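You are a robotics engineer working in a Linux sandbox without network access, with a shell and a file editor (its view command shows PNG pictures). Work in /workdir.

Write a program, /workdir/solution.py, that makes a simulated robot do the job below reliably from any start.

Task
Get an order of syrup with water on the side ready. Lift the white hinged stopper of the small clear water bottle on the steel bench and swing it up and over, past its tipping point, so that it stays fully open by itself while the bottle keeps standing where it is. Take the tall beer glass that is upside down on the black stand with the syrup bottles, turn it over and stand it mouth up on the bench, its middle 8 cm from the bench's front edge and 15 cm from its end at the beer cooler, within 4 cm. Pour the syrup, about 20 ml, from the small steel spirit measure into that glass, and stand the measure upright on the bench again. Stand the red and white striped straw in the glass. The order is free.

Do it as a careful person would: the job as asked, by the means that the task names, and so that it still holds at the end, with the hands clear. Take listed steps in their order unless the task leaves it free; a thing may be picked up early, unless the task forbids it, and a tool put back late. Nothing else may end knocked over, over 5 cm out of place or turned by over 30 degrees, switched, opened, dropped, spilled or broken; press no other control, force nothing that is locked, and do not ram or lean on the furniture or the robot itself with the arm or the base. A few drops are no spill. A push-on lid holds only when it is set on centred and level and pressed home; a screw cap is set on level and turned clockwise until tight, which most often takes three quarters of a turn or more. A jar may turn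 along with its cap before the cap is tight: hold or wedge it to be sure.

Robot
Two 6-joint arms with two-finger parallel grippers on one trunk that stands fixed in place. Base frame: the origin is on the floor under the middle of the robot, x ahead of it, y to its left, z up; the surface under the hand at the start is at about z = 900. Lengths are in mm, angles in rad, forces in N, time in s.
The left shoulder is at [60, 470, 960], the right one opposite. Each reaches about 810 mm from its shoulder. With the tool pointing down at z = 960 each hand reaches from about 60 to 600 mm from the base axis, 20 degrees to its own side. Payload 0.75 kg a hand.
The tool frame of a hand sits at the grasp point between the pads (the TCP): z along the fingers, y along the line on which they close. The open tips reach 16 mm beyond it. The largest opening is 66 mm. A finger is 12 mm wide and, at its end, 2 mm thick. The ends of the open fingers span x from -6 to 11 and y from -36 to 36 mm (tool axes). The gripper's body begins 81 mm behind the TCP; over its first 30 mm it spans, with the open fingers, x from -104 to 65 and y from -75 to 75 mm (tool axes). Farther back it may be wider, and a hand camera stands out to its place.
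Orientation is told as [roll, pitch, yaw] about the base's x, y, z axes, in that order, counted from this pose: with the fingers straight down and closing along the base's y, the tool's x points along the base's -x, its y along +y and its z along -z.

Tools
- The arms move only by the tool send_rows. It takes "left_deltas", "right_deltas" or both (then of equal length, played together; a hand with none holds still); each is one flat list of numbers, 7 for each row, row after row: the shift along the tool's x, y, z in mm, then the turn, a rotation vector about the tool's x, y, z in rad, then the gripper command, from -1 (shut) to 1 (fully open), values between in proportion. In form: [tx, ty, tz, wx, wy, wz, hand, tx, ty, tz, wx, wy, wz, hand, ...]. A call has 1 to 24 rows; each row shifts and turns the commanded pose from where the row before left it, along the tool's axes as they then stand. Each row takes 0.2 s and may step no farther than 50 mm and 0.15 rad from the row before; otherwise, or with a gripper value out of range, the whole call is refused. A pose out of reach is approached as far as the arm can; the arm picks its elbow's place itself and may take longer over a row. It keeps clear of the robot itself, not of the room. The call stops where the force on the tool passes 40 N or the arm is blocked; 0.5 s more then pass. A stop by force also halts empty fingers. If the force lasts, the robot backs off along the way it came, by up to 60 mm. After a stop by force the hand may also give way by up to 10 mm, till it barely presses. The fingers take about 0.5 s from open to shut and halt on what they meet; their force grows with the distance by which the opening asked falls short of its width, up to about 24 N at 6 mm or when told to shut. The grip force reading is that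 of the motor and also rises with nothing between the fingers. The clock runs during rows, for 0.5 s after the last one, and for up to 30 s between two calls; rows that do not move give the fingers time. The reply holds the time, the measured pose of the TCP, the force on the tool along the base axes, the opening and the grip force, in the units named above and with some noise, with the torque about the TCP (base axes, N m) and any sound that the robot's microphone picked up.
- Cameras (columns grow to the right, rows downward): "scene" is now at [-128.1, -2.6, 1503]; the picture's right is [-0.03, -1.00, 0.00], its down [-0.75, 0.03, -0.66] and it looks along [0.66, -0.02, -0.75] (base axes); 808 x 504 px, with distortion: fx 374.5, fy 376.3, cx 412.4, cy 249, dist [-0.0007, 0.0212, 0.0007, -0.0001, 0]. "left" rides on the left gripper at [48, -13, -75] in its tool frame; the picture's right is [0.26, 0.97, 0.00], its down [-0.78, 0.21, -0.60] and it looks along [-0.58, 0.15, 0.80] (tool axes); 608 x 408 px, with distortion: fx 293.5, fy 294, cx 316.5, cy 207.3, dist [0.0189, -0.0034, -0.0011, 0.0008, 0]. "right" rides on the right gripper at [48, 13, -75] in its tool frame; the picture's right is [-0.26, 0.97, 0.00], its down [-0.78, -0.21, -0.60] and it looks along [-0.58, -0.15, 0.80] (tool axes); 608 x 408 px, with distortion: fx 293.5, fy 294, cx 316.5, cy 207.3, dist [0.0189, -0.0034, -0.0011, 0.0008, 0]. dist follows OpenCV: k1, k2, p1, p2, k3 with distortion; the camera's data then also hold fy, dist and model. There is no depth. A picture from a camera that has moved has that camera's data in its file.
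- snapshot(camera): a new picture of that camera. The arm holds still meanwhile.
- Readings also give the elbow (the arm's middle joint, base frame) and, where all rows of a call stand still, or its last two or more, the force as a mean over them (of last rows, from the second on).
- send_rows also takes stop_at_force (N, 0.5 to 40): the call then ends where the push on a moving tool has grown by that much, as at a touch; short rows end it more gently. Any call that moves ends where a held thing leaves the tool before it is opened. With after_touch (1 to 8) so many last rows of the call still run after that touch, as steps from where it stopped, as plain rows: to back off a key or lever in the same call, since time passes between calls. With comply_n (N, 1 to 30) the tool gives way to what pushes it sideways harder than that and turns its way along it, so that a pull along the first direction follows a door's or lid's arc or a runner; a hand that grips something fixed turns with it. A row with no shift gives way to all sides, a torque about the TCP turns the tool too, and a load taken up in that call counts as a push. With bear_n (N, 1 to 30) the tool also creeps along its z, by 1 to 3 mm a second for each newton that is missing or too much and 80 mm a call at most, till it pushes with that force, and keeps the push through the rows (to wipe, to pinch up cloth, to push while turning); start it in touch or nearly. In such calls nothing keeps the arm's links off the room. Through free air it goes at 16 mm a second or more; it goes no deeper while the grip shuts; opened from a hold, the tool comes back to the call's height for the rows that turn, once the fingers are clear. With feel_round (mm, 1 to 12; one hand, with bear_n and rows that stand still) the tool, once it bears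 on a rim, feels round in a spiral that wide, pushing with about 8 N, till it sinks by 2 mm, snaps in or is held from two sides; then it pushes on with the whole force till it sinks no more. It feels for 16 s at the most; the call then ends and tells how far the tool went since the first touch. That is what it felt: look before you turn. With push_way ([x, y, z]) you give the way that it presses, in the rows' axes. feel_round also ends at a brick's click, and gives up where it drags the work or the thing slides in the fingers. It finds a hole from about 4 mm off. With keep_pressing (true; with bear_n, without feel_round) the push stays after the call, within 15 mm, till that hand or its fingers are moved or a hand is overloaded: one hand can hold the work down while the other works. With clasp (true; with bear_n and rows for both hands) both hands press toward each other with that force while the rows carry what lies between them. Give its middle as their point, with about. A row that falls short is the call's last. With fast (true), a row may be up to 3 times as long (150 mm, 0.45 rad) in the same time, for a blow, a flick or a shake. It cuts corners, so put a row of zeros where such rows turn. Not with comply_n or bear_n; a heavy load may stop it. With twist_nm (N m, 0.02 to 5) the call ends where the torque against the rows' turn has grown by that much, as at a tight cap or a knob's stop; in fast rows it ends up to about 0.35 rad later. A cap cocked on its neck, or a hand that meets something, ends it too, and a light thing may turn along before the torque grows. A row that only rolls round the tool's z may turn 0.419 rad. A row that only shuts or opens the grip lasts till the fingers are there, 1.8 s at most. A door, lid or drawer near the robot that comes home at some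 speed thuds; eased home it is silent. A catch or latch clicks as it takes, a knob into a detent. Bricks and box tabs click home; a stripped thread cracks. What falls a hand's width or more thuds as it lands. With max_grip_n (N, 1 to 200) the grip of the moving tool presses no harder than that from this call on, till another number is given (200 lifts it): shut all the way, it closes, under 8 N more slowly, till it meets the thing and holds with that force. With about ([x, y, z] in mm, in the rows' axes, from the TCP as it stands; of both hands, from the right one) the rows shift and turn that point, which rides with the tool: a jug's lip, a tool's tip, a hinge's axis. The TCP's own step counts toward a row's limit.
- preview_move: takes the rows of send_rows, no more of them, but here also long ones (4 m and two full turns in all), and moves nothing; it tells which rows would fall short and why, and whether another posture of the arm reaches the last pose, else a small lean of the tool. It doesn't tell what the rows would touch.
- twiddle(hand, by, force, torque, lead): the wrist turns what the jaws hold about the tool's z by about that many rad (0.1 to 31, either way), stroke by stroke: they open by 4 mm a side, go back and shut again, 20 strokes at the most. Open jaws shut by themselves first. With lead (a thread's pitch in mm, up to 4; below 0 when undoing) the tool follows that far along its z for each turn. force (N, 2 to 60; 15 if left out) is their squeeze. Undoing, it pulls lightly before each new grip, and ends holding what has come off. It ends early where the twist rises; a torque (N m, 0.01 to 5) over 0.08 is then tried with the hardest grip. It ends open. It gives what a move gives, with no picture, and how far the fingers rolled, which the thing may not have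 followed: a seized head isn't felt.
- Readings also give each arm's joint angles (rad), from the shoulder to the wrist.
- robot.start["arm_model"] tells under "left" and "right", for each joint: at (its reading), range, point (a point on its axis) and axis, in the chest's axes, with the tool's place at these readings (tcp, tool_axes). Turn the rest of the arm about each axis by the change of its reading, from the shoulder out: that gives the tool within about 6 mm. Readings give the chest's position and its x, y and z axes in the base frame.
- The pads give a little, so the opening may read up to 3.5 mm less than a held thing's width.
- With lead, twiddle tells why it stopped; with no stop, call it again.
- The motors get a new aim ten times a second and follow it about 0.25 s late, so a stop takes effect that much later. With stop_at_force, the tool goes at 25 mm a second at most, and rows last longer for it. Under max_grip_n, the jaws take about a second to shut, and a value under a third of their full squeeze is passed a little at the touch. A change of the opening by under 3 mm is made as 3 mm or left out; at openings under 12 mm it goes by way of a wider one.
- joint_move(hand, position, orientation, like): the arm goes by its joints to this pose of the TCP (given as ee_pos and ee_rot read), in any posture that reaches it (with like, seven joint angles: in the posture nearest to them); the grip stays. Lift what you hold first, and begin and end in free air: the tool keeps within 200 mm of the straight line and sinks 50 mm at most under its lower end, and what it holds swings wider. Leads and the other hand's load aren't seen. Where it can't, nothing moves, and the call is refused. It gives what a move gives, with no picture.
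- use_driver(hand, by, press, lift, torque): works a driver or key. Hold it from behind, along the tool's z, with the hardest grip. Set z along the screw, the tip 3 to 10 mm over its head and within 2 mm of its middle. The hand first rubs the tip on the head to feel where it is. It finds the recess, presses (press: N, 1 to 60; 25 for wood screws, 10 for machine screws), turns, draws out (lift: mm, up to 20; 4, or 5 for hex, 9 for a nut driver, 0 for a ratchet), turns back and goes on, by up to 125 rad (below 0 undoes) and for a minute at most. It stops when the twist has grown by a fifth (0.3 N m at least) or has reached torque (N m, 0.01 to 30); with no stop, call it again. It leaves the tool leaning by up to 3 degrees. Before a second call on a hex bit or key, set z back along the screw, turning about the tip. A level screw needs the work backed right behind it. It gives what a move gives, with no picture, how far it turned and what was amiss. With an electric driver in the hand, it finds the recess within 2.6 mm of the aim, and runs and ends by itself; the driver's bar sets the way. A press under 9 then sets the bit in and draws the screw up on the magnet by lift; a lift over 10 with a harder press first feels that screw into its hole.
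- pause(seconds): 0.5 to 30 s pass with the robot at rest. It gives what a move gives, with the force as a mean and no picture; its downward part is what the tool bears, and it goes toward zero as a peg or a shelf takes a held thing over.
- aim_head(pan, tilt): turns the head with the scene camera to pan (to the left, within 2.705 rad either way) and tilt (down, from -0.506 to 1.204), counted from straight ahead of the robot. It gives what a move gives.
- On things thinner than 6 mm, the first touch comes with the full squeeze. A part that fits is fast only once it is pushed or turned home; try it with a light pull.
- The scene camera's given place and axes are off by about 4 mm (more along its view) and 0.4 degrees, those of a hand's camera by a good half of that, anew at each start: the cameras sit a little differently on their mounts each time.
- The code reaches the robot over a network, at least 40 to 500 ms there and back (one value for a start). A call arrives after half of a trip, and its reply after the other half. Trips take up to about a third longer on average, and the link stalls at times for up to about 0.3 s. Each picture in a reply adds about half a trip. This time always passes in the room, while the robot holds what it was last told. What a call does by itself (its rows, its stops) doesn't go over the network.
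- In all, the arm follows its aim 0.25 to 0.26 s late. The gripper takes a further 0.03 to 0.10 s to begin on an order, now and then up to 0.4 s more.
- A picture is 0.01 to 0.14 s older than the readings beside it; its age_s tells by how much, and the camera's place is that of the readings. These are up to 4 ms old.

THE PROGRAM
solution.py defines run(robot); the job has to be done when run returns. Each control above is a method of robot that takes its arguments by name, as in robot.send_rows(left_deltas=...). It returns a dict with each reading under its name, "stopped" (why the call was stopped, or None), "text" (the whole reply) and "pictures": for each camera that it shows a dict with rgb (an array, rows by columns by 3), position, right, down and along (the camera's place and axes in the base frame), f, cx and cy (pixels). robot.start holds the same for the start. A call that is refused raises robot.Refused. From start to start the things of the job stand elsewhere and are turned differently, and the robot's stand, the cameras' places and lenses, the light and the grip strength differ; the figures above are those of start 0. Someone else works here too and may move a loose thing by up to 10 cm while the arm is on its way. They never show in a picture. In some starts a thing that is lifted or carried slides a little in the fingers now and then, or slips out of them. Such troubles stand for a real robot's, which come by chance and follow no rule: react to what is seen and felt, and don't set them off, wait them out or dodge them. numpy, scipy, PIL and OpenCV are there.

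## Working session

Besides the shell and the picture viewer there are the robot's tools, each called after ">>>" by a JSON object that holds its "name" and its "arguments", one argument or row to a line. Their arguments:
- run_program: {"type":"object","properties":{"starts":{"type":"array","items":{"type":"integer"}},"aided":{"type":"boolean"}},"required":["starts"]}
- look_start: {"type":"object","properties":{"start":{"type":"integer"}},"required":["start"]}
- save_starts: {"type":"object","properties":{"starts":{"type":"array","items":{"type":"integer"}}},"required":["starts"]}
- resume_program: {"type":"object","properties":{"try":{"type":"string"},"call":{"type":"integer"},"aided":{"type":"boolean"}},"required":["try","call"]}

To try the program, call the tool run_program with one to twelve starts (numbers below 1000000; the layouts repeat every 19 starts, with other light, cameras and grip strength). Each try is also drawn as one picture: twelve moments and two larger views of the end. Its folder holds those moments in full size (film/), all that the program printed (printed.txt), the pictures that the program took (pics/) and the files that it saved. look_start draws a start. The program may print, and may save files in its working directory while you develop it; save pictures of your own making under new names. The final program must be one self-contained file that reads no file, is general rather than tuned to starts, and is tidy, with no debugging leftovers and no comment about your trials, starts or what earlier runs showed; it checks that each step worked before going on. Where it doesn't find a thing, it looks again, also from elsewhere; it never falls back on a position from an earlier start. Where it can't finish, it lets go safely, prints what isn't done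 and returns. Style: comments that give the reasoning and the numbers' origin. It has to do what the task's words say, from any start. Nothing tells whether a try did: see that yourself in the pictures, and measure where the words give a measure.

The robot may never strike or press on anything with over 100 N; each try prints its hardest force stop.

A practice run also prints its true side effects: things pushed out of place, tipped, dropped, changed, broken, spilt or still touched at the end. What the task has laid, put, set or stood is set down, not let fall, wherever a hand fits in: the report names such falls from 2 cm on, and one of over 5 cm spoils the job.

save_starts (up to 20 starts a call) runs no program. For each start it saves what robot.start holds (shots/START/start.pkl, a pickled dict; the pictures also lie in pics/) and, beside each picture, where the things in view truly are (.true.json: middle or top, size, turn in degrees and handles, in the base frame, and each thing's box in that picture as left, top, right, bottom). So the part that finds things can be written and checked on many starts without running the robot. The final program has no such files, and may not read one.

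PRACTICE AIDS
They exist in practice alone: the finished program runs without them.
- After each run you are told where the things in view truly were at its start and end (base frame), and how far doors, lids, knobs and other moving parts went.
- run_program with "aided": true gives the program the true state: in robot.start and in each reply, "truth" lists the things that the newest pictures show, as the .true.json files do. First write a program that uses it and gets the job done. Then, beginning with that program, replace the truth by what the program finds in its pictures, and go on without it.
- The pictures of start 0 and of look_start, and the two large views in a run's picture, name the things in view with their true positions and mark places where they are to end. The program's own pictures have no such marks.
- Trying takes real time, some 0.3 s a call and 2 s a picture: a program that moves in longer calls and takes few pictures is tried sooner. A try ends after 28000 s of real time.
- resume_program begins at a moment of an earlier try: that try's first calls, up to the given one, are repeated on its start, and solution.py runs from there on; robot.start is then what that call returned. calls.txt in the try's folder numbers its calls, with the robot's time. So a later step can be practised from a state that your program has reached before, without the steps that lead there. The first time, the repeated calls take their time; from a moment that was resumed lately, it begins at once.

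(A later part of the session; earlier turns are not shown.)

View /workdir/pics/a.png

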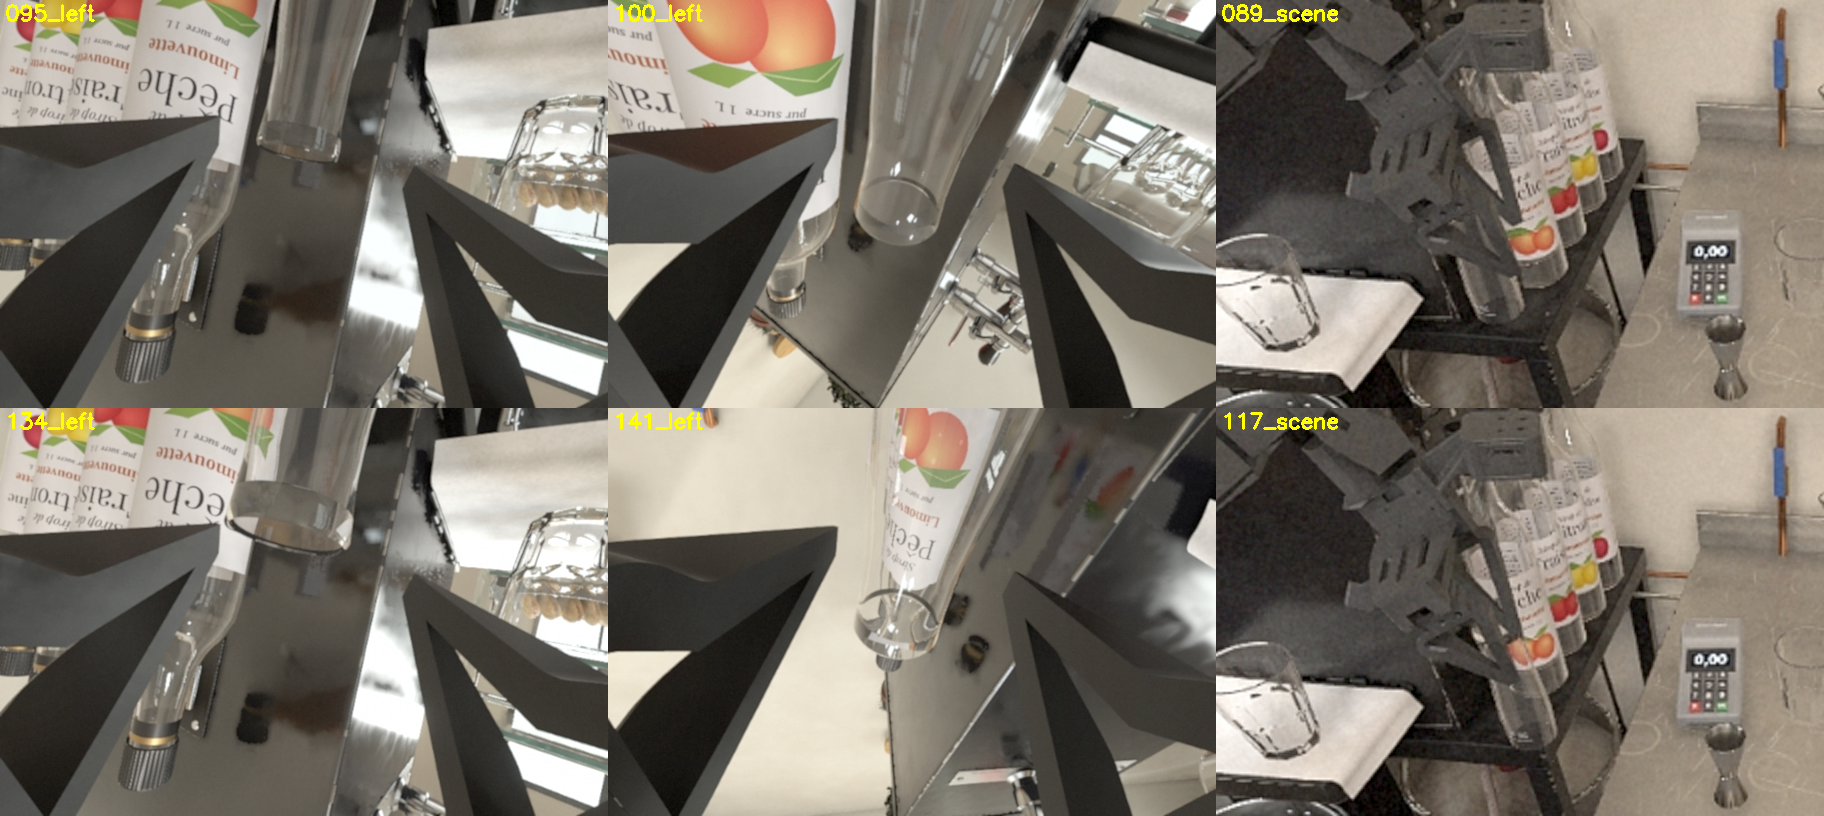

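```bash
cd /workdir/dev; cat kin.py k1.py ks.sh; python3 - <<'EOF'
import cv2,numpy as np
d='/workdir/runs/034_start193/pics/'
a=cv2.imread(d+'174_scene.png'); b=cv2.imread(d+'188_scene.png'); c=cv2.imread(d+'190_right.png')
f=lambda im: cv2.resize(im[120:324,270:574],(608,408),interpolation=cv2.INTER_CUBIC)
cv2.imwrite('/workdir/pics/a.png',np.hstack([f(a),f(b),c]))
EOF
```

```text
# offline kinematic stand-in: finders are replaced by the truth of a small world
import glob,pickle,sys,time,traceback
src='\n'.join(open(f).read() for f in sorted(glob.glob('/workdir/dev/parts/*.py')))
exec(compile(src,'solution','exec'))
from geo import start,truth
np.set_printoptions(precision=2,suppress=True,linewidth=200)
SAG[:]=0; PLAY[:]=0
def corner_of(i):
    bx,by,_=truth(i%19)['steel work bench']['top']; return np.array([bx-360,by+750,900.])
def _save(job): pass
def _Log(r): return r
class Kin:
    Refused=RuntimeError
    def __init__(s,i):
        s.start=start(i); s.T=truth(i); s.A={k:Arm(s,k) for k in('left','right')}; s.q={k:a.reading.copy() for k,a in s.A.items()}
        s.gap={k:66. for k in s.A}; s.t=0; s.calls=0; s.held={}; s.hook=None; s.full=False; s.worst={}; s.pics=0; s.tag=''; s.last=s.reply()
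    def reply(s):
        r={'stopped':None,'time_s':s.t}
        for k in s.A: r[k+'_joint angles']=np.insert(s.q[k],2,0); r[k+'_finger_gap']=s.gap[k]; r[k+'_force']=[0,0,0]
        s.calls+=1; s.t+=0.9; s.last=r; return r
    def aim_head(s,**k): return s.reply()
    def pause(s,seconds): s.t+=seconds; return s.reply()
    def carry(s,k):
        p,t=s.A[k].pose(s.q[k])
        if k in s.held:
            th,f,a=s.held[k]; s.W[th.name]=p+t@f,t@a
            if th is MEASURE and (t@a)[2]<0: s.W['poured']=np.linalg.norm((p+t@(f+88*a)-s.W['glass'][0])[:2])<35
        if k=='right' and s.gap[k]==0:
            d=p-s.W['hinge']
            if np.linalg.norm(d)<60: s.W['opening']=min(125,max(s.W['opening'],np.degrees(np.arctan2(-d[0],d[2]))+20))
        if s.hook: s.hook(s,k,p,t)
    def lowest(s,k,p,t):
        low=(p+np.vstack([finger_points(s.gap[k],1),finger_points(s.gap[k],-1)])@t.T)
        if k in s.held:
            th,f,a=s.held[k]; low=np.vstack([low,p+th.load(f,a)[:,:3]@t.T])
        return low[:,2].min()
    def send_rows(s,left_deltas=None,right_deltas=None,**o):
        k='left' if left_deltas else 'right'; a=s.A[k]; p,t=a.pose(s.cmd.get(k,s.q[k]))
        rows=np.reshape(left_deltas or right_deltas,(-1,7)); assert len(rows)<=24
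        for r in rows:
            assert np.linalg.norm(r[:3])<=50 and np.linalg.norm(r[3:6])<=.15
            p=p+t@r[:3]; t=t@turn(r[3:6]); q=a.solve(p,t,s.q[k]); assert q is not None; s.cmd[k]=q; s.t+=.2
            up=max(0,TOP-s.lowest(k,p,t)); s.q[k]=a.solve(p+up*UP,t,q) if up else q
            if r[6]>-1:
                s.gap[k]=(r[6]+1)*33
                if k in s.held:
                    th=s.held.pop(k)[0]; f,ax=s.W[th.name]; print('      [released %s at'%th.name,f-s.C,'tilt %.0f]'%angle_between(ax,UP))
                    if th is not STRAW: s.W[th.name]=(np.r_[f[:2],TOP],UP) if ax[2]>0 else (np.r_[f[:2],TOP+th.height],-UP)
            elif k not in s.held and s.gap[k]>0 and s.gap[k]!=45:
                s.gap[k]=45 if np.linalg.norm(p-s.W['hinge']+22*UP)<10 else 0
                for th,w in ((GLASS,47),(MEASURE,23),(STRAW,5)):
                    f,ax=s.W[th.name]
                    if th is STRAW and ax@t[:,0]<0: f,ax=f+197*ax,-ax
                    if np.linalg.norm(f+th.grip*ax-p-t@th.seat)<10: s.held[k]=th,t.T@(f-p),t.T@ax; s.gap[k]=w
            s.carry(k)
        return s.reply()
    def joint_move(s,hand,position,orientation,like):
        s.cmd[hand]=s.q[hand]=np.delete(like,2); s.t+=1.2; s.carry(hand); return s.reply()
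    def snapshot(s,camera):
        p=dict(s.start['pictures'][camera]); s.t+=.5; s.calls+=1; s.pics+=1
        if not s.full: p['rgb']=p['rgb'][::8,::8].copy()
        if camera!='scene':
            a=s.A[camera]; c,t=a.pose(s.q[camera]); p['position']=c+t@a.mount_place; p['right'],p['down'],p['along']=(t@a.mount_axes).T
        return {'pictures':{camera:p}}
def setup(i):
    rob=Kin(i); T=rob.T; C=rob.C=corner_of(i); G=globals(); rob.cmd={}
    way=heading(T['paper straw']['yaw'])
    W=rob.W=dict(measure=(np.r_[T['spirit measure']['centre'][:2],900.],UP),glass=(np.r_[T['tall beer glass']['centre'][:2],1058.],-UP),
       straw=(np.array(T['paper straw']['centre'],float)-98.5*way,way),hinge=np.array(T['swing stopper']['pivot'],float),opening=0.,poured=False)
    G['find_corner']=lambda v:C
    G['find_hinge']=lambda v,c,a=UP:(W['hinge'],.7); G['find_swing']=lambda v,h:-EX; G['find_stopper']=lambda *a:(W['opening'],W['hinge'],.7)
    for th in (GLASS,MEASURE):
        th.find=lambda v,f,a=UP,n=th.name:(W[n][0],.7 if W[n][1]@a>.9 and np.linalg.norm(f-W[n][0],axis=1).min()<6 else .1)
        th.spot=lambda v,f,a,n=th.name:W[n][0]
        th.in_hand=lambda *a,n=th.name:W[n]
    def lying(v,c):
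        f,a=W['straw']
        if abs(a[2])<.1 and abs(f[2]-903)<5: return f+98.5*a,a.copy(),.9
        return f,EX,.2
    G['find_lying_straw']=lying
    G['find_held_straw']=lambda *a:(*W['straw'],.9)
    G['find_standing_straw']=lambda v,g:(g,UP,.9 if W['straw'][1][2]>.8 and np.linalg.norm(W['straw'][0]-g)<40 else .1)
    G['syrup_shade']=lambda v,g:float(W['poured'])
    Calibration.add=lambda s,v:True; Calibration.count=lambda s,n:6
    def take(s,th,f,a,force=200.,old=TAKE):
        old(s,th,f,a,force)
        if th is STRAW: rob.held[s.side]=(th,s.foot,s.axis)
    Arm.take=take
    return rob
TAKE=Arm.take
def slide(rob,k,shift,angle):
    th,f,a=rob.held[k]; g=f+th.grip*a; a=turn(np.radians(angle)*EY)@a; rob.held[k]=th,g+shift-th.grip*a,a; print('      [slid]',th.name,a)
from kin import *
for i in map(int,sys.argv[1:]):
    rob=setup(i); print('== start',i,rob.C,rob.W['measure'][0]-rob.C); t=time.time()
    run(rob); print('time',round(rob.t),'calls',rob.calls,'pics',rob.pics,'cpu',round(time.time()-t),flush=True)
cat /tmp/k_a.txt /tmp/k_b.txt | awk '/^== /{printf "\n%s %s: ",$2,$3} /plan (take|put|pour|stand|push|hold)/{printf "%s%s ",substr($2,1,2) substr($4,1,2),"=" $NF} /Break|Giving|Not done|ready|Error/{printf "%s ",$0} /^time/{printf "%s",$2}' | cut -c1-250
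```

View /workdir/pics/a.png

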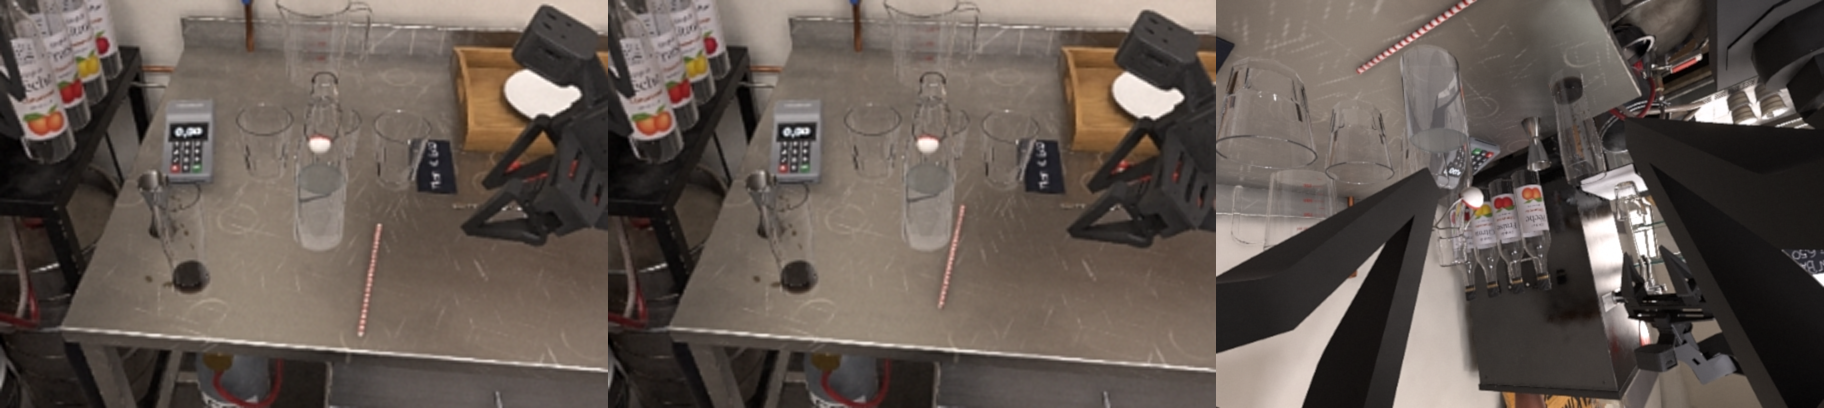

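```bash
cd /workdir/dev; cat parts/j_straw.py; cat kin.py
```

```text
# --- The straw -----------------------------------------------------------------------------

STRAW_FORCE = 8.0  # more would crush the paper
STRAW_DEPTH = GLASS.height - GLASS_FLOOR - 5  # it is let go 5 over the glass's floor


def inserting_poses(job, foot, axis, yaw, depths):
    """The hand's poses for the straw's foot at these depths under the rim; foot and axis are in tool axes.

    The straw passes through the middle of the mouth. It enters at a slant, which spares the arm
    60 of its reach, and straightens so that its foot stays within 9 of the glass's axis.
    """
    poses = []
    for depth in depths:
        slant = min(np.radians(20), np.arctan2(9, depth))
        tool = level(yaw, axis, np.degrees(slant))
        tip = job.glass + (GLASS.height - depth) * UP + max(depth, 0) * np.tan(slant) * heading(yaw)
        poses.append((tip - tool @ foot, tool))
    return poses


def insertion(job, arm, foot, axis):
    """The best heading for putting the straw in, as (merit, yaw, joints over the glass)."""
    options = [(-np.inf, None, None)]
    for yaw in yaw_of(job.glass - arm.model_points[1]) + np.array([-25, -15, -35, 15, 25, 35]):
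        poses = inserting_poses(job, foot, axis, yaw, [-35, 0, 25, 60, 100, STRAW_DEPTH])
        merit, path = job.room.rate(arm, poses + [back(poses[-1], 60)], STRAW.opening, ("other arm",), load=NO_LOAD)
        if path:  # a nearly straight elbow trails and sags more
            options.append((merit - 30 * max(0.0, 0.9 - np.min(path, 0)[2]), yaw, path[0]))
    return max(options, key=lambda option: option[0])


def straw_grasp(middle, axis, lean):
    """The pose with the fingertips on the bench, astride the straw near the end that axis points to."""
    return STRAW.grasp(middle - STRAW.height / 2 * axis, axis, aim(yaw_of(-axis), 90 - lean))


def take_straw(job):
    """Takes it by one end, with whichever hand has the most room for that and for putting it in."""
    (middle, way), options = job.straw, []
    for arm in (job.right, job.left):
        for lean in (0, 15, -15):
            place, tool = straw_grasp(middle, way, lean)
            later = insertion(job, arm, tool.T @ (middle - STRAW.height / 2 * way - place), tool.T @ way)[0]
            for axis in (way, -way):
                grasp = straw_grasp(middle, axis, lean)
                merit, path = job.room.rate(arm, [raised(grasp, 60), grasp], STRAW.opening,
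                                            ("bench", "straw", "other arm"))
                options.append((min(merit, later + 8) - abs(lean) / 5, arm, axis, lean, path))
    arm, axis, lean, path = pick_best(options, 0, "take the straw")
    print('   straw plan', arm.side, axis, lean)  #D
    arm.set_gap(STRAW.opening)
    job.room.travel(arm, path[0])
    arm.line(*raised(straw_grasp(middle, axis, lean), 20), 50)
    seen, way, score = find_lying_straw(job.look("scene", arm.side), job.corner)
    print('   straw again', seen - middle, way, round(score, 2))  #D
    way *= np.sign(way @ axis)
    if score < SIGHTED["straw"] or np.linalg.norm(seen - middle) > MOVED or angle_between(way, axis) > 10:
        raise Trouble("the straw isn't where it was")
    grasp = straw_grasp(seen, way, lean)
    if grasp[0][0] > job.corner[0] + 5 and grasp[0][1] < job.corner[1] - 5:
        arm.touch_down(*grasp, 8)
    else:  # the end overhangs; only the fingertips meet, so any deeper the straw would be squeezed out
        arm.touch_down(*raised(grasp, -2), 0)
    for _ in range(5):  # the light grip can't drag the tips over the bench, so the hand eases off till they shut
        if arm.set_gap(0, STRAW_FORCE, 5) <= STRAW.gaps[1]:
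            break
        arm.line(*raised(arm.pose(), 0.7), 10, learn=0)
    arm.take(STRAW, seen - STRAW.height / 2 * way, way, STRAW_FORCE)
    arm.line(*raised(arm.pose(), 60), 60)
    return arm


def watch_straw(arm, views):
    """Sees from the side how the straw lies in the fingers; tells whether it has slid."""
    before = arm.foot
    foot, axis, score = find_held_straw(views, *arm.held(), arm.pose()[1])
    print('   watch', foot - arm.held()[0], angle_between(axis, arm.held()[1]), round(score, 2), arm.robot.T.get('paper straw', {}).get('centre'))  #D
    if score >= SIGHTED["straw"]:
        arm.hold(STRAW, foot, axis)
    return np.linalg.norm(arm.foot - before) > 10


def stand_straw(job):
    """The holding hand hides the straw from its own camera and the scene's, so the other hand watches."""
    arm = take_straw(job)
    watcher, side = (job.left, -1) if arm is job.right else (job.right, 1)
    yaw, joints = pick_best([insertion(job, arm, arm.foot, arm.axis)], -5, "put the straw in")
    job.room.travel(arm, joints)
    with suppress(Trouble):  # its lookout shows the straw too, only less squarely
        yaws = yaw + side * np.array([90, 70, 110, 50])
        job.point_camera(watcher, job.glass + 190 * UP, 290, yaws, [(15, 180), (50, 0)])
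    for _ in range(5):
        views = job.look(watcher.side, "scene")
        slid = watch_straw(arm, views[:1])
        job.check_glass(views)
        arm.go(*inserting_poses(job, arm.foot, arm.axis, yaw, [-20])[0], speed=40, within=2)
        if slid:
            continue
        poses = inserting_poses(job, arm.foot, arm.axis, yaw, -20 + (STRAW_DEPTH + 20) * ease(28))
        arm.sweep(poses)
        watch_straw(arm, job.look(watcher.side))
        if np.linalg.norm((arm.held()[0] - job.glass)[:2]) < GLASS.radii[0]:
            break
        arm.sweep(poses[::-1])
    else:
        raise Trouble("the straw doesn't go into the glass")
    arm.release(STRAW.opening)
    arm.line(*back(arm.pose(), 60), 50)
    arm.release()
    job.straw_in = True
# offline kinematic stand-in: finders are replaced by the truth of a small world
import glob,pickle,sys,time,traceback
src='\n'.join(open(f).read() for f in sorted(glob.glob('/workdir/dev/parts/*.py')))
exec(compile(src,'solution','exec'))
from geo import start,truth
np.set_printoptions(precision=2,suppress=True,linewidth=200)
SAG[:]=0; PLAY[:]=0
def corner_of(i):
    bx,by,_=truth(i%19)['steel work bench']['top']; return np.array([bx-360,by+750,900.])
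def _save(job): pass
def _Log(r): return r
class Kin:
    Refused=RuntimeError
    def __init__(s,i):
        s.start=start(i); s.T=truth(i); s.A={k:Arm(s,k) for k in('left','right')}; s.q={k:a.reading.copy() for k,a in s.A.items()}
        s.gap={k:66. for k in s.A}; s.t=0; s.calls=0; s.held={}; s.hook=None; s.full=False; s.worst={}; s.pics=0; s.tag=''; s.last=s.reply()
    def reply(s):
        r={'stopped':None,'time_s':s.t}
        for k in s.A: r[k+'_joint angles']=np.insert(s.q[k],2,0); r[k+'_finger_gap']=s.gap[k]; r[k+'_force']=[0,0,0]
        s.calls+=1; s.t+=0.9; s.last=r; return r
    def aim_head(s,**k): return s.reply()
    def pause(s,seconds): s.t+=seconds; return s.reply()
    def carry(s,k):
        p,t=s.A[k].pose(s.q[k])
        if k in s.held:
            th,f,a=s.held[k]; s.W[th.name]=p+t@f,t@a
            if th is MEASURE and (t@a)[2]<0: s.W['poured']=np.linalg.norm((p+t@(f+88*a)-s.W['glass'][0])[:2])<35
        if k=='right' and s.gap[k]==0:
            d=p-s.W['hinge']
            if np.linalg.norm(d)<60: s.W['opening']=min(125,max(s.W['opening'],np.degrees(np.arctan2(-d[0],d[2]))+20))
        if s.hook: s.hook(s,k,p,t)
    def lowest(s,k,p,t):
        low=(p+np.vstack([finger_points(s.gap[k],1),finger_points(s.gap[k],-1)])@t.T)
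        if k in s.held:
            th,f,a=s.held[k]; low=np.vstack([low,p+th.load(f,a)[:,:3]@t.T])
        return low[:,2].min()
    def send_rows(s,left_deltas=None,right_deltas=None,**o):
        k='left' if left_deltas else 'right'; a=s.A[k]; p,t=a.pose(s.cmd.get(k,s.q[k]))
        rows=np.reshape(left_deltas or right_deltas,(-1,7)); assert len(rows)<=24
        for r in rows:
            assert np.linalg.norm(r[:3])<=50 and np.linalg.norm(r[3:6])<=.15
            p=p+t@r[:3]; t=t@turn(r[3:6]); q=a.solve(p,t,s.q[k]); assert q is not None; s.cmd[k]=q; s.t+=.2
            up=max(0,TOP-s.lowest(k,p,t)); s.q[k]=a.solve(p+up*UP,t,q) if up else q
            if r[6]>-1:
                s.gap[k]=(r[6]+1)*33
                if k in s.held:
                    th=s.held.pop(k)[0]; f,ax=s.W[th.name]; print('      [released %s at'%th.name,f-s.C,'tilt %.0f]'%angle_between(ax,UP))
                    if th is not STRAW: s.W[th.name]=(np.r_[f[:2],TOP],UP) if ax[2]>0 else (np.r_[f[:2],TOP+th.height],-UP)
            elif k not in s.held and s.gap[k]>0 and s.gap[k]!=45:
                s.gap[k]=45 if np.linalg.norm(p-s.W['hinge']+22*UP)<10 else 0
                for th,w in ((GLASS,47),(MEASURE,23),(STRAW,5)):
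                    f,ax=s.W[th.name]
                    if th is STRAW and ax@t[:,0]<0: f,ax=f+197*ax,-ax
                    if np.linalg.norm(f+th.grip*ax-p-t@th.seat)<10: s.held[k]=th,t.T@(f-p),t.T@ax; s.gap[k]=w
            s.carry(k)
        return s.reply()
    def joint_move(s,hand,position,orientation,like):
        s.cmd[hand]=s.q[hand]=np.delete(like,2); s.t+=1.2; s.carry(hand); return s.reply()
    def snapshot(s,camera):
        p=dict(s.start['pictures'][camera]); s.t+=.5; s.calls+=1; s.pics+=1
        if not s.full: p['rgb']=p['rgb'][::8,::8].copy()
        if camera!='scene':
            a=s.A[camera]; c,t=a.pose(s.q[camera]); p['position']=c+t@a.mount_place; p['right'],p['down'],p['along']=(t@a.mount_axes).T
        return {'pictures':{camera:p}}
def setup(i):
    rob=Kin(i); T=rob.T; C=rob.C=corner_of(i); G=globals(); rob.cmd={}
    way=heading(T['paper straw']['yaw'])
    W=rob.W=dict(measure=(np.r_[T['spirit measure']['centre'][:2],900.],UP),glass=(np.r_[T['tall beer glass']['centre'][:2],1058.],-UP),
       straw=(np.array(T['paper straw']['centre'],float)-98.5*way,way),hinge=np.array(T['swing stopper']['pivot'],float),opening=0.,poured=False)
    G['find_corner']=lambda v:C
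    G['find_hinge']=lambda v,c,a=UP:(W['hinge'],.7); G['find_swing']=lambda v,h:-EX; G['find_stopper']=lambda *a:(W['opening'],W['hinge'],.7)
    for th in (GLASS,MEASURE):
        th.find=lambda v,f,a=UP,n=th.name:(W[n][0],.7 if W[n][1]@a>.9 and np.linalg.norm(f-W[n][0],axis=1).min()<6 else .1)
        th.spot=lambda v,f,a,n=th.name:W[n][0]
        th.in_hand=lambda *a,n=th.name:W[n]
    def lying(v,c):
        f,a=W['straw']
        if abs(a[2])<.1 and abs(f[2]-903)<5: return f+98.5*a,a.copy(),.9
        return f,EX,.2
    G['find_lying_straw']=lying
    G['find_held_straw']=lambda *a:(*W['straw'],.9)
    G['find_standing_straw']=lambda v,g:(g,UP,.9 if W['straw'][1][2]>.8 and np.linalg.norm(W['straw'][0]-g)<40 else .1)
    G['syrup_shade']=lambda v,g:float(W['poured'])
    Calibration.add=lambda s,v:True; Calibration.count=lambda s,n:6
    def take(s,th,f,a,force=200.,old=TAKE):
        old(s,th,f,a,force)
        if th is STRAW: rob.held[s.side]=(th,s.foot,s.axis)
    Arm.take=take
    return rob
TAKE=Arm.take
def slide(rob,k,shift,angle):
    th,f,a=rob.held[k]; g=f+th.grip*a; a=turn(np.radians(angle)*EY)@a; rob.held[k]=th,g+shift-th.grip*a,a; print('      [slid]',th.name,a)
```

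```bash
cd /workdir/dev; cat parts/f_job.py parts/k_run.py; wc -l parts/* /workdir/solution.py
```

```text
# --- The job -------------------------------------------------------------------------------

# Poses for calibrating, as (place from the bench's corner, yaw, down, roll): they all show the
# bare front of the bench, and between them every joint swings by a radian or so.
SURVEY = {
    "left": [((-80, -20, 210), -70, 40, -75), ((130, -30, 260), -100, 40, -105), ((100, -110, 200), -100, 40, -15),
             ((0, -150, 220), -50, 75, 60), ((-10, -120, 230), -20, 80, 0), ((-70, -180, 230), -40, 20, 165)],
    "right": [((20, -730, 170), 40, 30, -135), ((130, -560, 260), 100, 20, 105), ((60, -520, 200), 30, 85, 0),
              ((-20, -460, 220), -20, 50, 0), ((-60, -420, 170), 40, 40, -75)],
}
# Where an idle hand waits: clear of the work, with its camera overlooking it.
LOOKOUT = {"left": ((60, -10, 280), -70, 68, 0), "right": ((-5, -460, 245), 68, 48, 0)}
# Further places to look down on while something doesn't show.
SEARCH = [("left", (130, -130, 60)), ("right", (110, -400, 40)), ("left", (220, -220, 60))]
BOTTLE = ("bottle", "neck", "stopper")
# Scores from which a match counts as a sighting: between what the things score and their look-alikes.
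SIGHTED = {"stopper": 0.42, "measure": 0.3, "glass": 0.27, "straw": 0.4}
MOVED = 14.0  # a thing that is this far from where it was expected has been moved; less is corrected


def pick_best(options, need, what):
    """Of options that begin with their merit, the best without it."""
    merit, *rest = max(options, key=lambda option: option[0], default=(-np.inf,))
    print('   plan', what, 'merit %.1f' % merit)  #D
    if merit < need:
        raise Trouble(f"there is no clear way to {what}")
    return rest


class Job:
    """The arms, the cameras and the room, and what is known of the things."""

    def __init__(self, robot):
        self.robot = robot
        self.arms = {side: Arm(robot, side) for side in ("left", "right")}
        self.left, self.right = self.arms["left"], self.arms["right"]
        self.eyes = Eyes(robot, self.arms)
        self.corner = self.room = None
        self.hinge, self.swing, self.opening = None, None, 0.0  # the stopper; its opening is in degrees
        self.measure = self.glass = self.straw = None  # the feet of the first two; the straw's middle and direction
        self.glass_taken = self.glass_up = self.poured = self.syrup_in = self.straw_in = False
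        self.unseen = set(SIGHTED)

    def survey(self):
        """Finds the bench, and calibrates the arms and the cameras on it."""
        for pan, tilt in ((0.1, 0.8), (0.0, 0.9), (0.2, 0.7)):
            self.robot.aim_head(pan=pan, tilt=tilt)
            views = self.look("scene")
            self.corner = find_corner(views[0])
            if self.corner is not None:
                break
        else:
            raise Trouble("the bench's corner doesn't show")
        self.map_room(views, 15)  # a margin for what isn't calibrated yet
        self.eyes.calibration = calibration = Calibration(self.arms, views[0], self.corner)
        for side, arm in self.arms.items():
            arm.jump(arm.joints)
            for shift in ((0, 0, 0), (-20, -25, -15)):
                for place, *angles in SURVEY[side]:
                    postures = [j for j in arm.postures(self.corner + place + shift, aim(*angles)) if j[4] > 0.3]
                    if postures and self.room.clearance(arm, postures[:1], FULL_GAP) > 10:
                        self.room.travel(arm, postures[0])
                        views += self.look(side)
                        calibration.add(views[-1])
                if calibration.count(side) >= 4:
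                    break
            else:
                raise Trouble(f"the {side} hand's pictures don't match the bench")
        corner = find_corner(views[0])
        self.corner = self.corner if corner is None else corner
        self.map_room([calibration.correct(view) for view in views], 0)

    def map_room(self, views, margin):
        """Enters the likeliest places of the tall things as obstacles; they are confirmed before use."""
        self.room = Room(self.corner, self.arms)
        self.hinge = find_hinge(views, self.bench_places(HINGE_HEIGHT))[0]
        self.swing = find_swing(views, self.hinge)
        self.measure = MEASURE.find(views, self.bench_places())[0]
        self.glass = GLASS.find(views[:1], self.stand_places(), -UP)[0]
        print('map', self.corner, self.hinge, self.swing, self.measure, self.glass)  #D
        self.mark(margin)

    def mark(self, margin=0):
        """Enters the loose things in the room. The bottle's sizes are measured in pictures."""
        self.room.put("bottle", self.hinge, 35 + margin, 165)
        self.room.put("neck", self.hinge, 24 + margin, 266)
        dome = self.hinge + DOME * swung(self.swing, self.opening) @ UP
        self.room.put("stopper", dome, 20, dome[2] - TOP + 20, dome[2] - TOP - 20)
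        self.room.put("measure", self.measure, 21 + margin, MEASURE.height)
        self.room.put("glass", self.glass, *((45, 215) if self.straw_in else (30 + margin, GLASS.height)))
        self.room.straw = self.straw

    def bench_places(self, height=0.0):
        """The part of the bench that the arms can reach."""
        return self.corner + level_grid(10, 380, -650, -10, 3.0, height).reshape(-1, 3)

    def stand_places(self):
        """The free part of the black stand, at the height of the upturned glass's foot."""
        return self.corner + level_grid(235, 340, 85, 190, 3.0, GLASS.height).reshape(-1, 3)

    def glass_places(self):
        """Where the glass can stand: not in the bottle, which looks like it, nor among the tumblers."""
        places = self.bench_places()
        from_bottle = np.linalg.norm((places - self.hinge)[:, :2], axis=1)
        return places[(places[:, 0] < self.corner[0] + 260) & (from_bottle > 55)]

    def look(self, *cameras):
        return [self.eyes.take(name) for name in cameras]

    def reach(self, arm, place, tool):
        """Takes the hand to a pose in free air."""
        merit, path = self.room.rate(arm, [(place, tool)], arm.gap)
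        if merit < 3:
            raise Trouble(f"the {arm.side} arm can't get to {np.round(place)}")
        if np.abs(path[0] - arm.joints).max() > 0.05:
            self.room.travel(arm, path[0])

    def point_camera(self, arm, target, distance, yaws, tilts):
        """Brings a hand's camera to look at a place. Tilts are pairs of down and roll."""
        options = []
        for rank, yaw in enumerate(yaws):
            for down, roll in tilts:
                tool = aim(yaw, down, roll)
                # The picture is clear of the fingers 18 degrees off their direction.
                place = target - tool @ (arm.mount_place + distance * unit(np.array([-0.33, 0.0, 1.0])))
                merit, path = self.room.rate(arm, [(place, tool)], arm.gap)
                if path:
                    options.append((merit - 2 * rank - np.abs(path[0] - arm.joints).max(), path[0]))
        self.room.travel(arm, *pick_best(options, 5, f"look at {np.round(target)}"))

    def park(self):
        for arm in (self.left, self.right, self.left):  # one may be in the other's way at first
            with suppress(Trouble):
                place, *angles = LOOKOUT[arm.side]
                self.reach(arm, self.corner + place, aim(*angles))

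    def inspect(self):
        """Finds out how everything stands, with the hands clear of it."""
        self.park()
        views = self.look("scene", "left", "right")
        self.locate(views)
        for side, place in SEARCH:
            if self.unseen:
                arm, target = self.arms[side], self.corner + place
                with suppress(Trouble):
                    self.point_camera(arm, target, 260, yaw_of(target - arm.model_points[1]) + np.array([0, 25, -25]),
                                      [(75, 0), (40, 180)])
                    views += self.look(side)
                    self.locate(views)
                self.park()

    def locate(self, views):
        """Finds the things in these pictures. One that doesn't show keeps its place as an obstacle."""
        self.unseen = set()

        def sighted(name, score):
            print('   see', name, round(score, 2))  #D
            if score < SIGHTED[name]:
                self.unseen.add(name)
            return name not in self.unseen

        hinges = self.bench_places(HINGE_HEIGHT)
        opening, hinge, score = find_stopper(views, hinges, self.hinge, self.swing, self.opening)
        if sighted("stopper", score):
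            if opening == 0 and np.linalg.norm(hinge - self.hinge) > MOVED:
                self.swing = find_swing(views, hinge)
            self.opening, self.hinge = opening, hinge
        foot, score = MEASURE.find(views, self.bench_places())
        if sighted("measure", score):
            self.measure = foot
        if self.glass_taken:
            foot, score = GLASS.find(views, self.glass_places())
            self.glass_up = sighted("glass", score)
            self.glass = foot if self.glass_up else self.glass
        self.syrup_in = self.glass_up and syrup_shade(views[0], self.glass) > 0.4  # bare glass has about 0
        self.straw_in = self.glass_up and find_standing_straw(views, self.glass)[2] >= SIGHTED["straw"]
        middle, way, score = find_lying_straw(views, self.corner)
        self.straw = (middle, way) if not self.straw_in and sighted("straw", score) else None
        print('   state', self.opening, self.hinge, self.swing, self.measure, self.glass, self.glass_up, self.straw, self.straw_in, self.syrup_in, self.unseen)  #D
        if self.glass_up: print('   shade %.2f standing straw %.2f' % (syrup_shade(views[0], self.glass), find_standing_straw(views, self.glass)[2]))  #D
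        self.mark()

    def check_bottle(self, views):
        """Someone may have moved it by up to 10 cm while the arms were on their way."""
        hinge, score = find_hinge(views, around(self.hinge, 120), swung(self.swing, self.opening) @ UP)
        print('   hinge', hinge - self.hinge, round(score, 2))  #D
        if score < SIGHTED["stopper"] or np.linalg.norm(hinge - self.hinge) > MOVED:
            raise Trouble("the bottle isn't where it was")
        self.hinge = hinge

    def check_glass(self, views):
        """A hand hides part of the glass now, so another place has to fit clearly better to count."""
        foot, score = GLASS.find(views, self.glass_places())
        print('   check glass', foot - self.glass, round(score, 2), round(GLASS.find(views, around(self.glass, 3))[1], 2))  #D
        if np.linalg.norm(foot - self.glass) > 8 and score > GLASS.find(views, around(self.glass, 3))[1] + 0.04:
            raise Trouble("the glass isn't where it was")

    def regard(self, arm):
        """Sees how the held thing lies in the fingers; tells whether it has slid since the last time."""
        view, = self.look(arm.side)
        foot, axis = arm.foot, arm.axis
        arm.hold(arm.thing, *arm.thing.in_hand(view, *arm.held(), arm.pose()[1]))
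        return np.linalg.norm(arm.foot - foot) > 4 or angle_between(arm.axis, axis) > 4


def pick_up(job, arm, thing, foot, axis, tool):
    """Takes a standing thing from where the hand waits before it, and lifts it a little."""
    arm.set_gap(thing.opening)
    arm.go(*back(thing.grasp(foot, axis, tool), 55), speed=50)
    seen = thing.spot(job.look(arm.side)[0], foot, axis)
    if np.linalg.norm(seen - foot) > MOVED:
        raise Trouble(f"the {thing.name} isn't where it was")
    grasp = thing.grasp(seen, axis, tool)
    arm.line(*back(grasp, 25), 35)
    arm.go(*grasp, speed=25, within=2.5)
    arm.take(thing, seen, axis)
    print('   took', thing.name, arm.gap, tool.T @ (arm.pose()[0] - grasp[0]))  #D
    arm.line(*raised(arm.pose(), 25), 40)


def withdrawn(pose):
    """Where the open fingers are clear of what they held; never downward, where the robot's platform is."""
    place, tool = back(pose, 70)
    return np.r_[place[:2], max(place[2], pose[0][2] + 10)], tool


def standing_ways(job, arm, place, yaw, drop, lean):
    """Ways to hold the thing so high over this place, as (merit, poses to pass, the last pose)."""
    room, now, tool = job.room, arm.pose(), level(yaw, arm.axis, lean)
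    pose = place + drop * UP - tool @ arm.foot, tool
    for height in (30, 180):  # between the other things, or over the glass
        over = raised(pose, height)
        way = [raised(now, max(0.0, over[0][2] - now[0][2])), over, raised(pose, 30)]
        merit, path = room.rate(arm, [now, *way, pose], arm.gap, ("bench",), arm.joints)
        if merit > 0 and room.gaps(arm, path[-1:], FULL_GAP, load=NO_LOAD)["bench"] > 4:
            leaving = room.rate(arm, [pose, withdrawn(pose)], FULL_GAP, ("bench",), path[-1], load=NO_LOAD)[0]
            yield min(merit, leaving) - height / 90 - angle_between(now[1][:, 1], tool[:, 1]) / 30, way, pose


def plan_standing(job, arm, places, yaws):
    """The way to stand the held thing at one of the places, the earlier the better.

    If it has slid so far that the hand would meet the bench first, it has to lean a little, which
    raises the wrist, or even to drop the last bit.
    """
    options = [(-np.inf,)]
    for drop, lean in ((0, 0), (2, -7), (10, -7), (18, -7), (30, -7)):
        for rank, place in enumerate(places):
            options += [(merit - rank / 2, way, pose, drop)
                        for yaw in yaws for merit, way, pose in standing_ways(job, arm, place, yaw, drop, lean)]
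            best = max(option[0] for option in options)
            if best >= 14:
                break
        if best >= -2:
            break
    return pick_best(options, -2, f"stand the {arm.thing.name} on the bench")


def put_down(job, arm, places, yaws):
    """Stands the held thing on the bench and draws the hand back; returns where it stands."""
    job.regard(arm)
    for tries_left in range(4, -1, -1):
        way, last, drop = plan_standing(job, arm, places, yaws)
        print('   stand at', last[0] + last[1] @ arm.foot - job.corner, yaw_of(last[1][:, 2]))  #D
        for pose in way:
            if np.linalg.norm(pose[0] - arm.pose()[0]) > 8:
                arm.line(*pose, 80)
        if job.regard(arm) and tries_left:
            continue
        felt = arm.touch_down(*last, 20)
        job.regard(arm)
        foot, axis = arm.held()
        print('   down', felt, foot - job.corner, angle_between(axis, UP))  #D
        # It would topple from 20 degrees on; the foot's height shows no better than to 10.
        if felt and angle_between(axis, UP) < 10 and foot[2] < TOP + drop + 10 or not tries_left:
            break
        arm.line(*raised(arm.pose(), 30), 40)
    arm.release()
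    arm.line(*withdrawn(arm.pose()), 60)
    return np.r_[foot[:2], TOP]


# --- The whole order -----------------------------------------------------------------------

TRIES = 5  # for each step; things that are moved or slide can cost two or three


def put_back(job, arm):
    """Takes the held thing back the way it came, higher by as much as it has slid down."""
    if arm.thing is not STRAW:
        job.regard(arm)
    tcp, tool = arm.pose(arm.trail[0])
    higher = max(0.0, (arm.origin - tcp - tool @ arm.foot)[2])
    for joints in arm.trail[:0:-1]:
        if np.linalg.norm(arm.pose(joints)[0] - tcp) > 15:
            over = arm.solve(*raised(arm.pose(joints), higher), joints)
            arm.swing(joints if over is None else over)
    arm.touch_down(tcp + higher * UP, tool, 20)


def let_go(job, arm):
    """Puts down what the hand holds, and draws the hand out from among the things."""
    with suppress(Trouble):
        if arm.thing is MEASURE:
            put_measure(job)
        elif arm.thing is GLASS and arm.held()[1][2] > 0.5:
            put_glass(job, [])
    if arm.thing:
        put_back(job, arm)
    if arm.gap > 1.5:  # shut fingers may lie against the stopper, and are opened only once they are out
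        arm.release(min(arm.gap + 30, FULL_GAP))
    if job.room.clearance(arm, [arm.joints], arm.gap) < 25:
        with suppress(Trouble):
            arm.line(*back(arm.pose(), 70), 50)
    arm.release()


def to_do(job):
    """What isn't so yet, each with the step that can bring it about as things stand, if there is one."""
    stopper, measure, straw = (name not in job.unseen for name in ("stopper", "measure", "straw"))
    # 32 of the 40 allowed leave 8 for errors in the corner and the glass.
    placed = job.glass_up and np.linalg.norm(job.glass - job.corner - GLASS_GOAL) < 32
    opened = stopper and job.opening >= FULLY_OPEN - 7  # its angle shows to about 3 degrees
    goals = [("the bottle's stopper is fully open", opened, stopper and open_stopper),
             ("the glass stands mouth up in its place", placed, stand_glass),
             ("the syrup is in the glass", job.poured and job.syrup_in,
              job.glass_up and measure and not job.straw_in and pour_syrup),
             ("the measure stands upright on the bench", measure, None),
             ("the straw stands in the glass", job.straw_in, job.glass_up and straw and stand_straw)]
    return [(goal, step) for goal, met, step in goals if not met]


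def run(robot):
    """Looks, does the first thing that is still to be done, and looks again.

    So each step is checked before the next, and what someone has moved meanwhile is put right.
    """
    robot = _Log(robot)  #D
    job = Job(robot)
    tries = Counter()
    try:
        job.survey()
        while True:
            robot.tag = 'inspect'  #D
            job.inspect()
            _save(job)  #D
            steps = [step for _, step in to_do(job) if step and tries[step] < TRIES]
            if not steps:
                break
            tries[steps[0]] += 1
            robot.tag = steps[0].__name__; print('STEP', robot.tag, robot.last['time_s'])  #D
            try:
                steps[0](job)
            except (Trouble, robot.Refused) as trouble:
                print(f"Breaking off {steps[0].__name__}: {trouble}.")
                for arm in job.arms.values():
                    let_go(job, arm)
            job.mark()
    except (Trouble, robot.Refused) as trouble:
        print(f"Giving up: {trouble}.")
    missing = [goal for goal, _ in to_do(job)]
    print("Not done: " + "; ".join(missing) + "." if missing else "The order is ready.")
   146 parts/a_base.py
   328 parts/b_arm.py
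   167 parts/c_calib.py
    23 parts/d_find.py
   180 parts/d_round.py
    69 parts/d_stopper.py
    93 parts/d_straw.py
   124 parts/e_room.py
    30 parts/e_room_eyes.py
   282 parts/f_job.py
    68 parts/g_stopper.py
    71 parts/h_glass.py
   120 parts/i_syrup.py
   113 parts/j_straw.py
    82 parts/k_run.py
  1869 /workdir/solution.py
  3765 total
```

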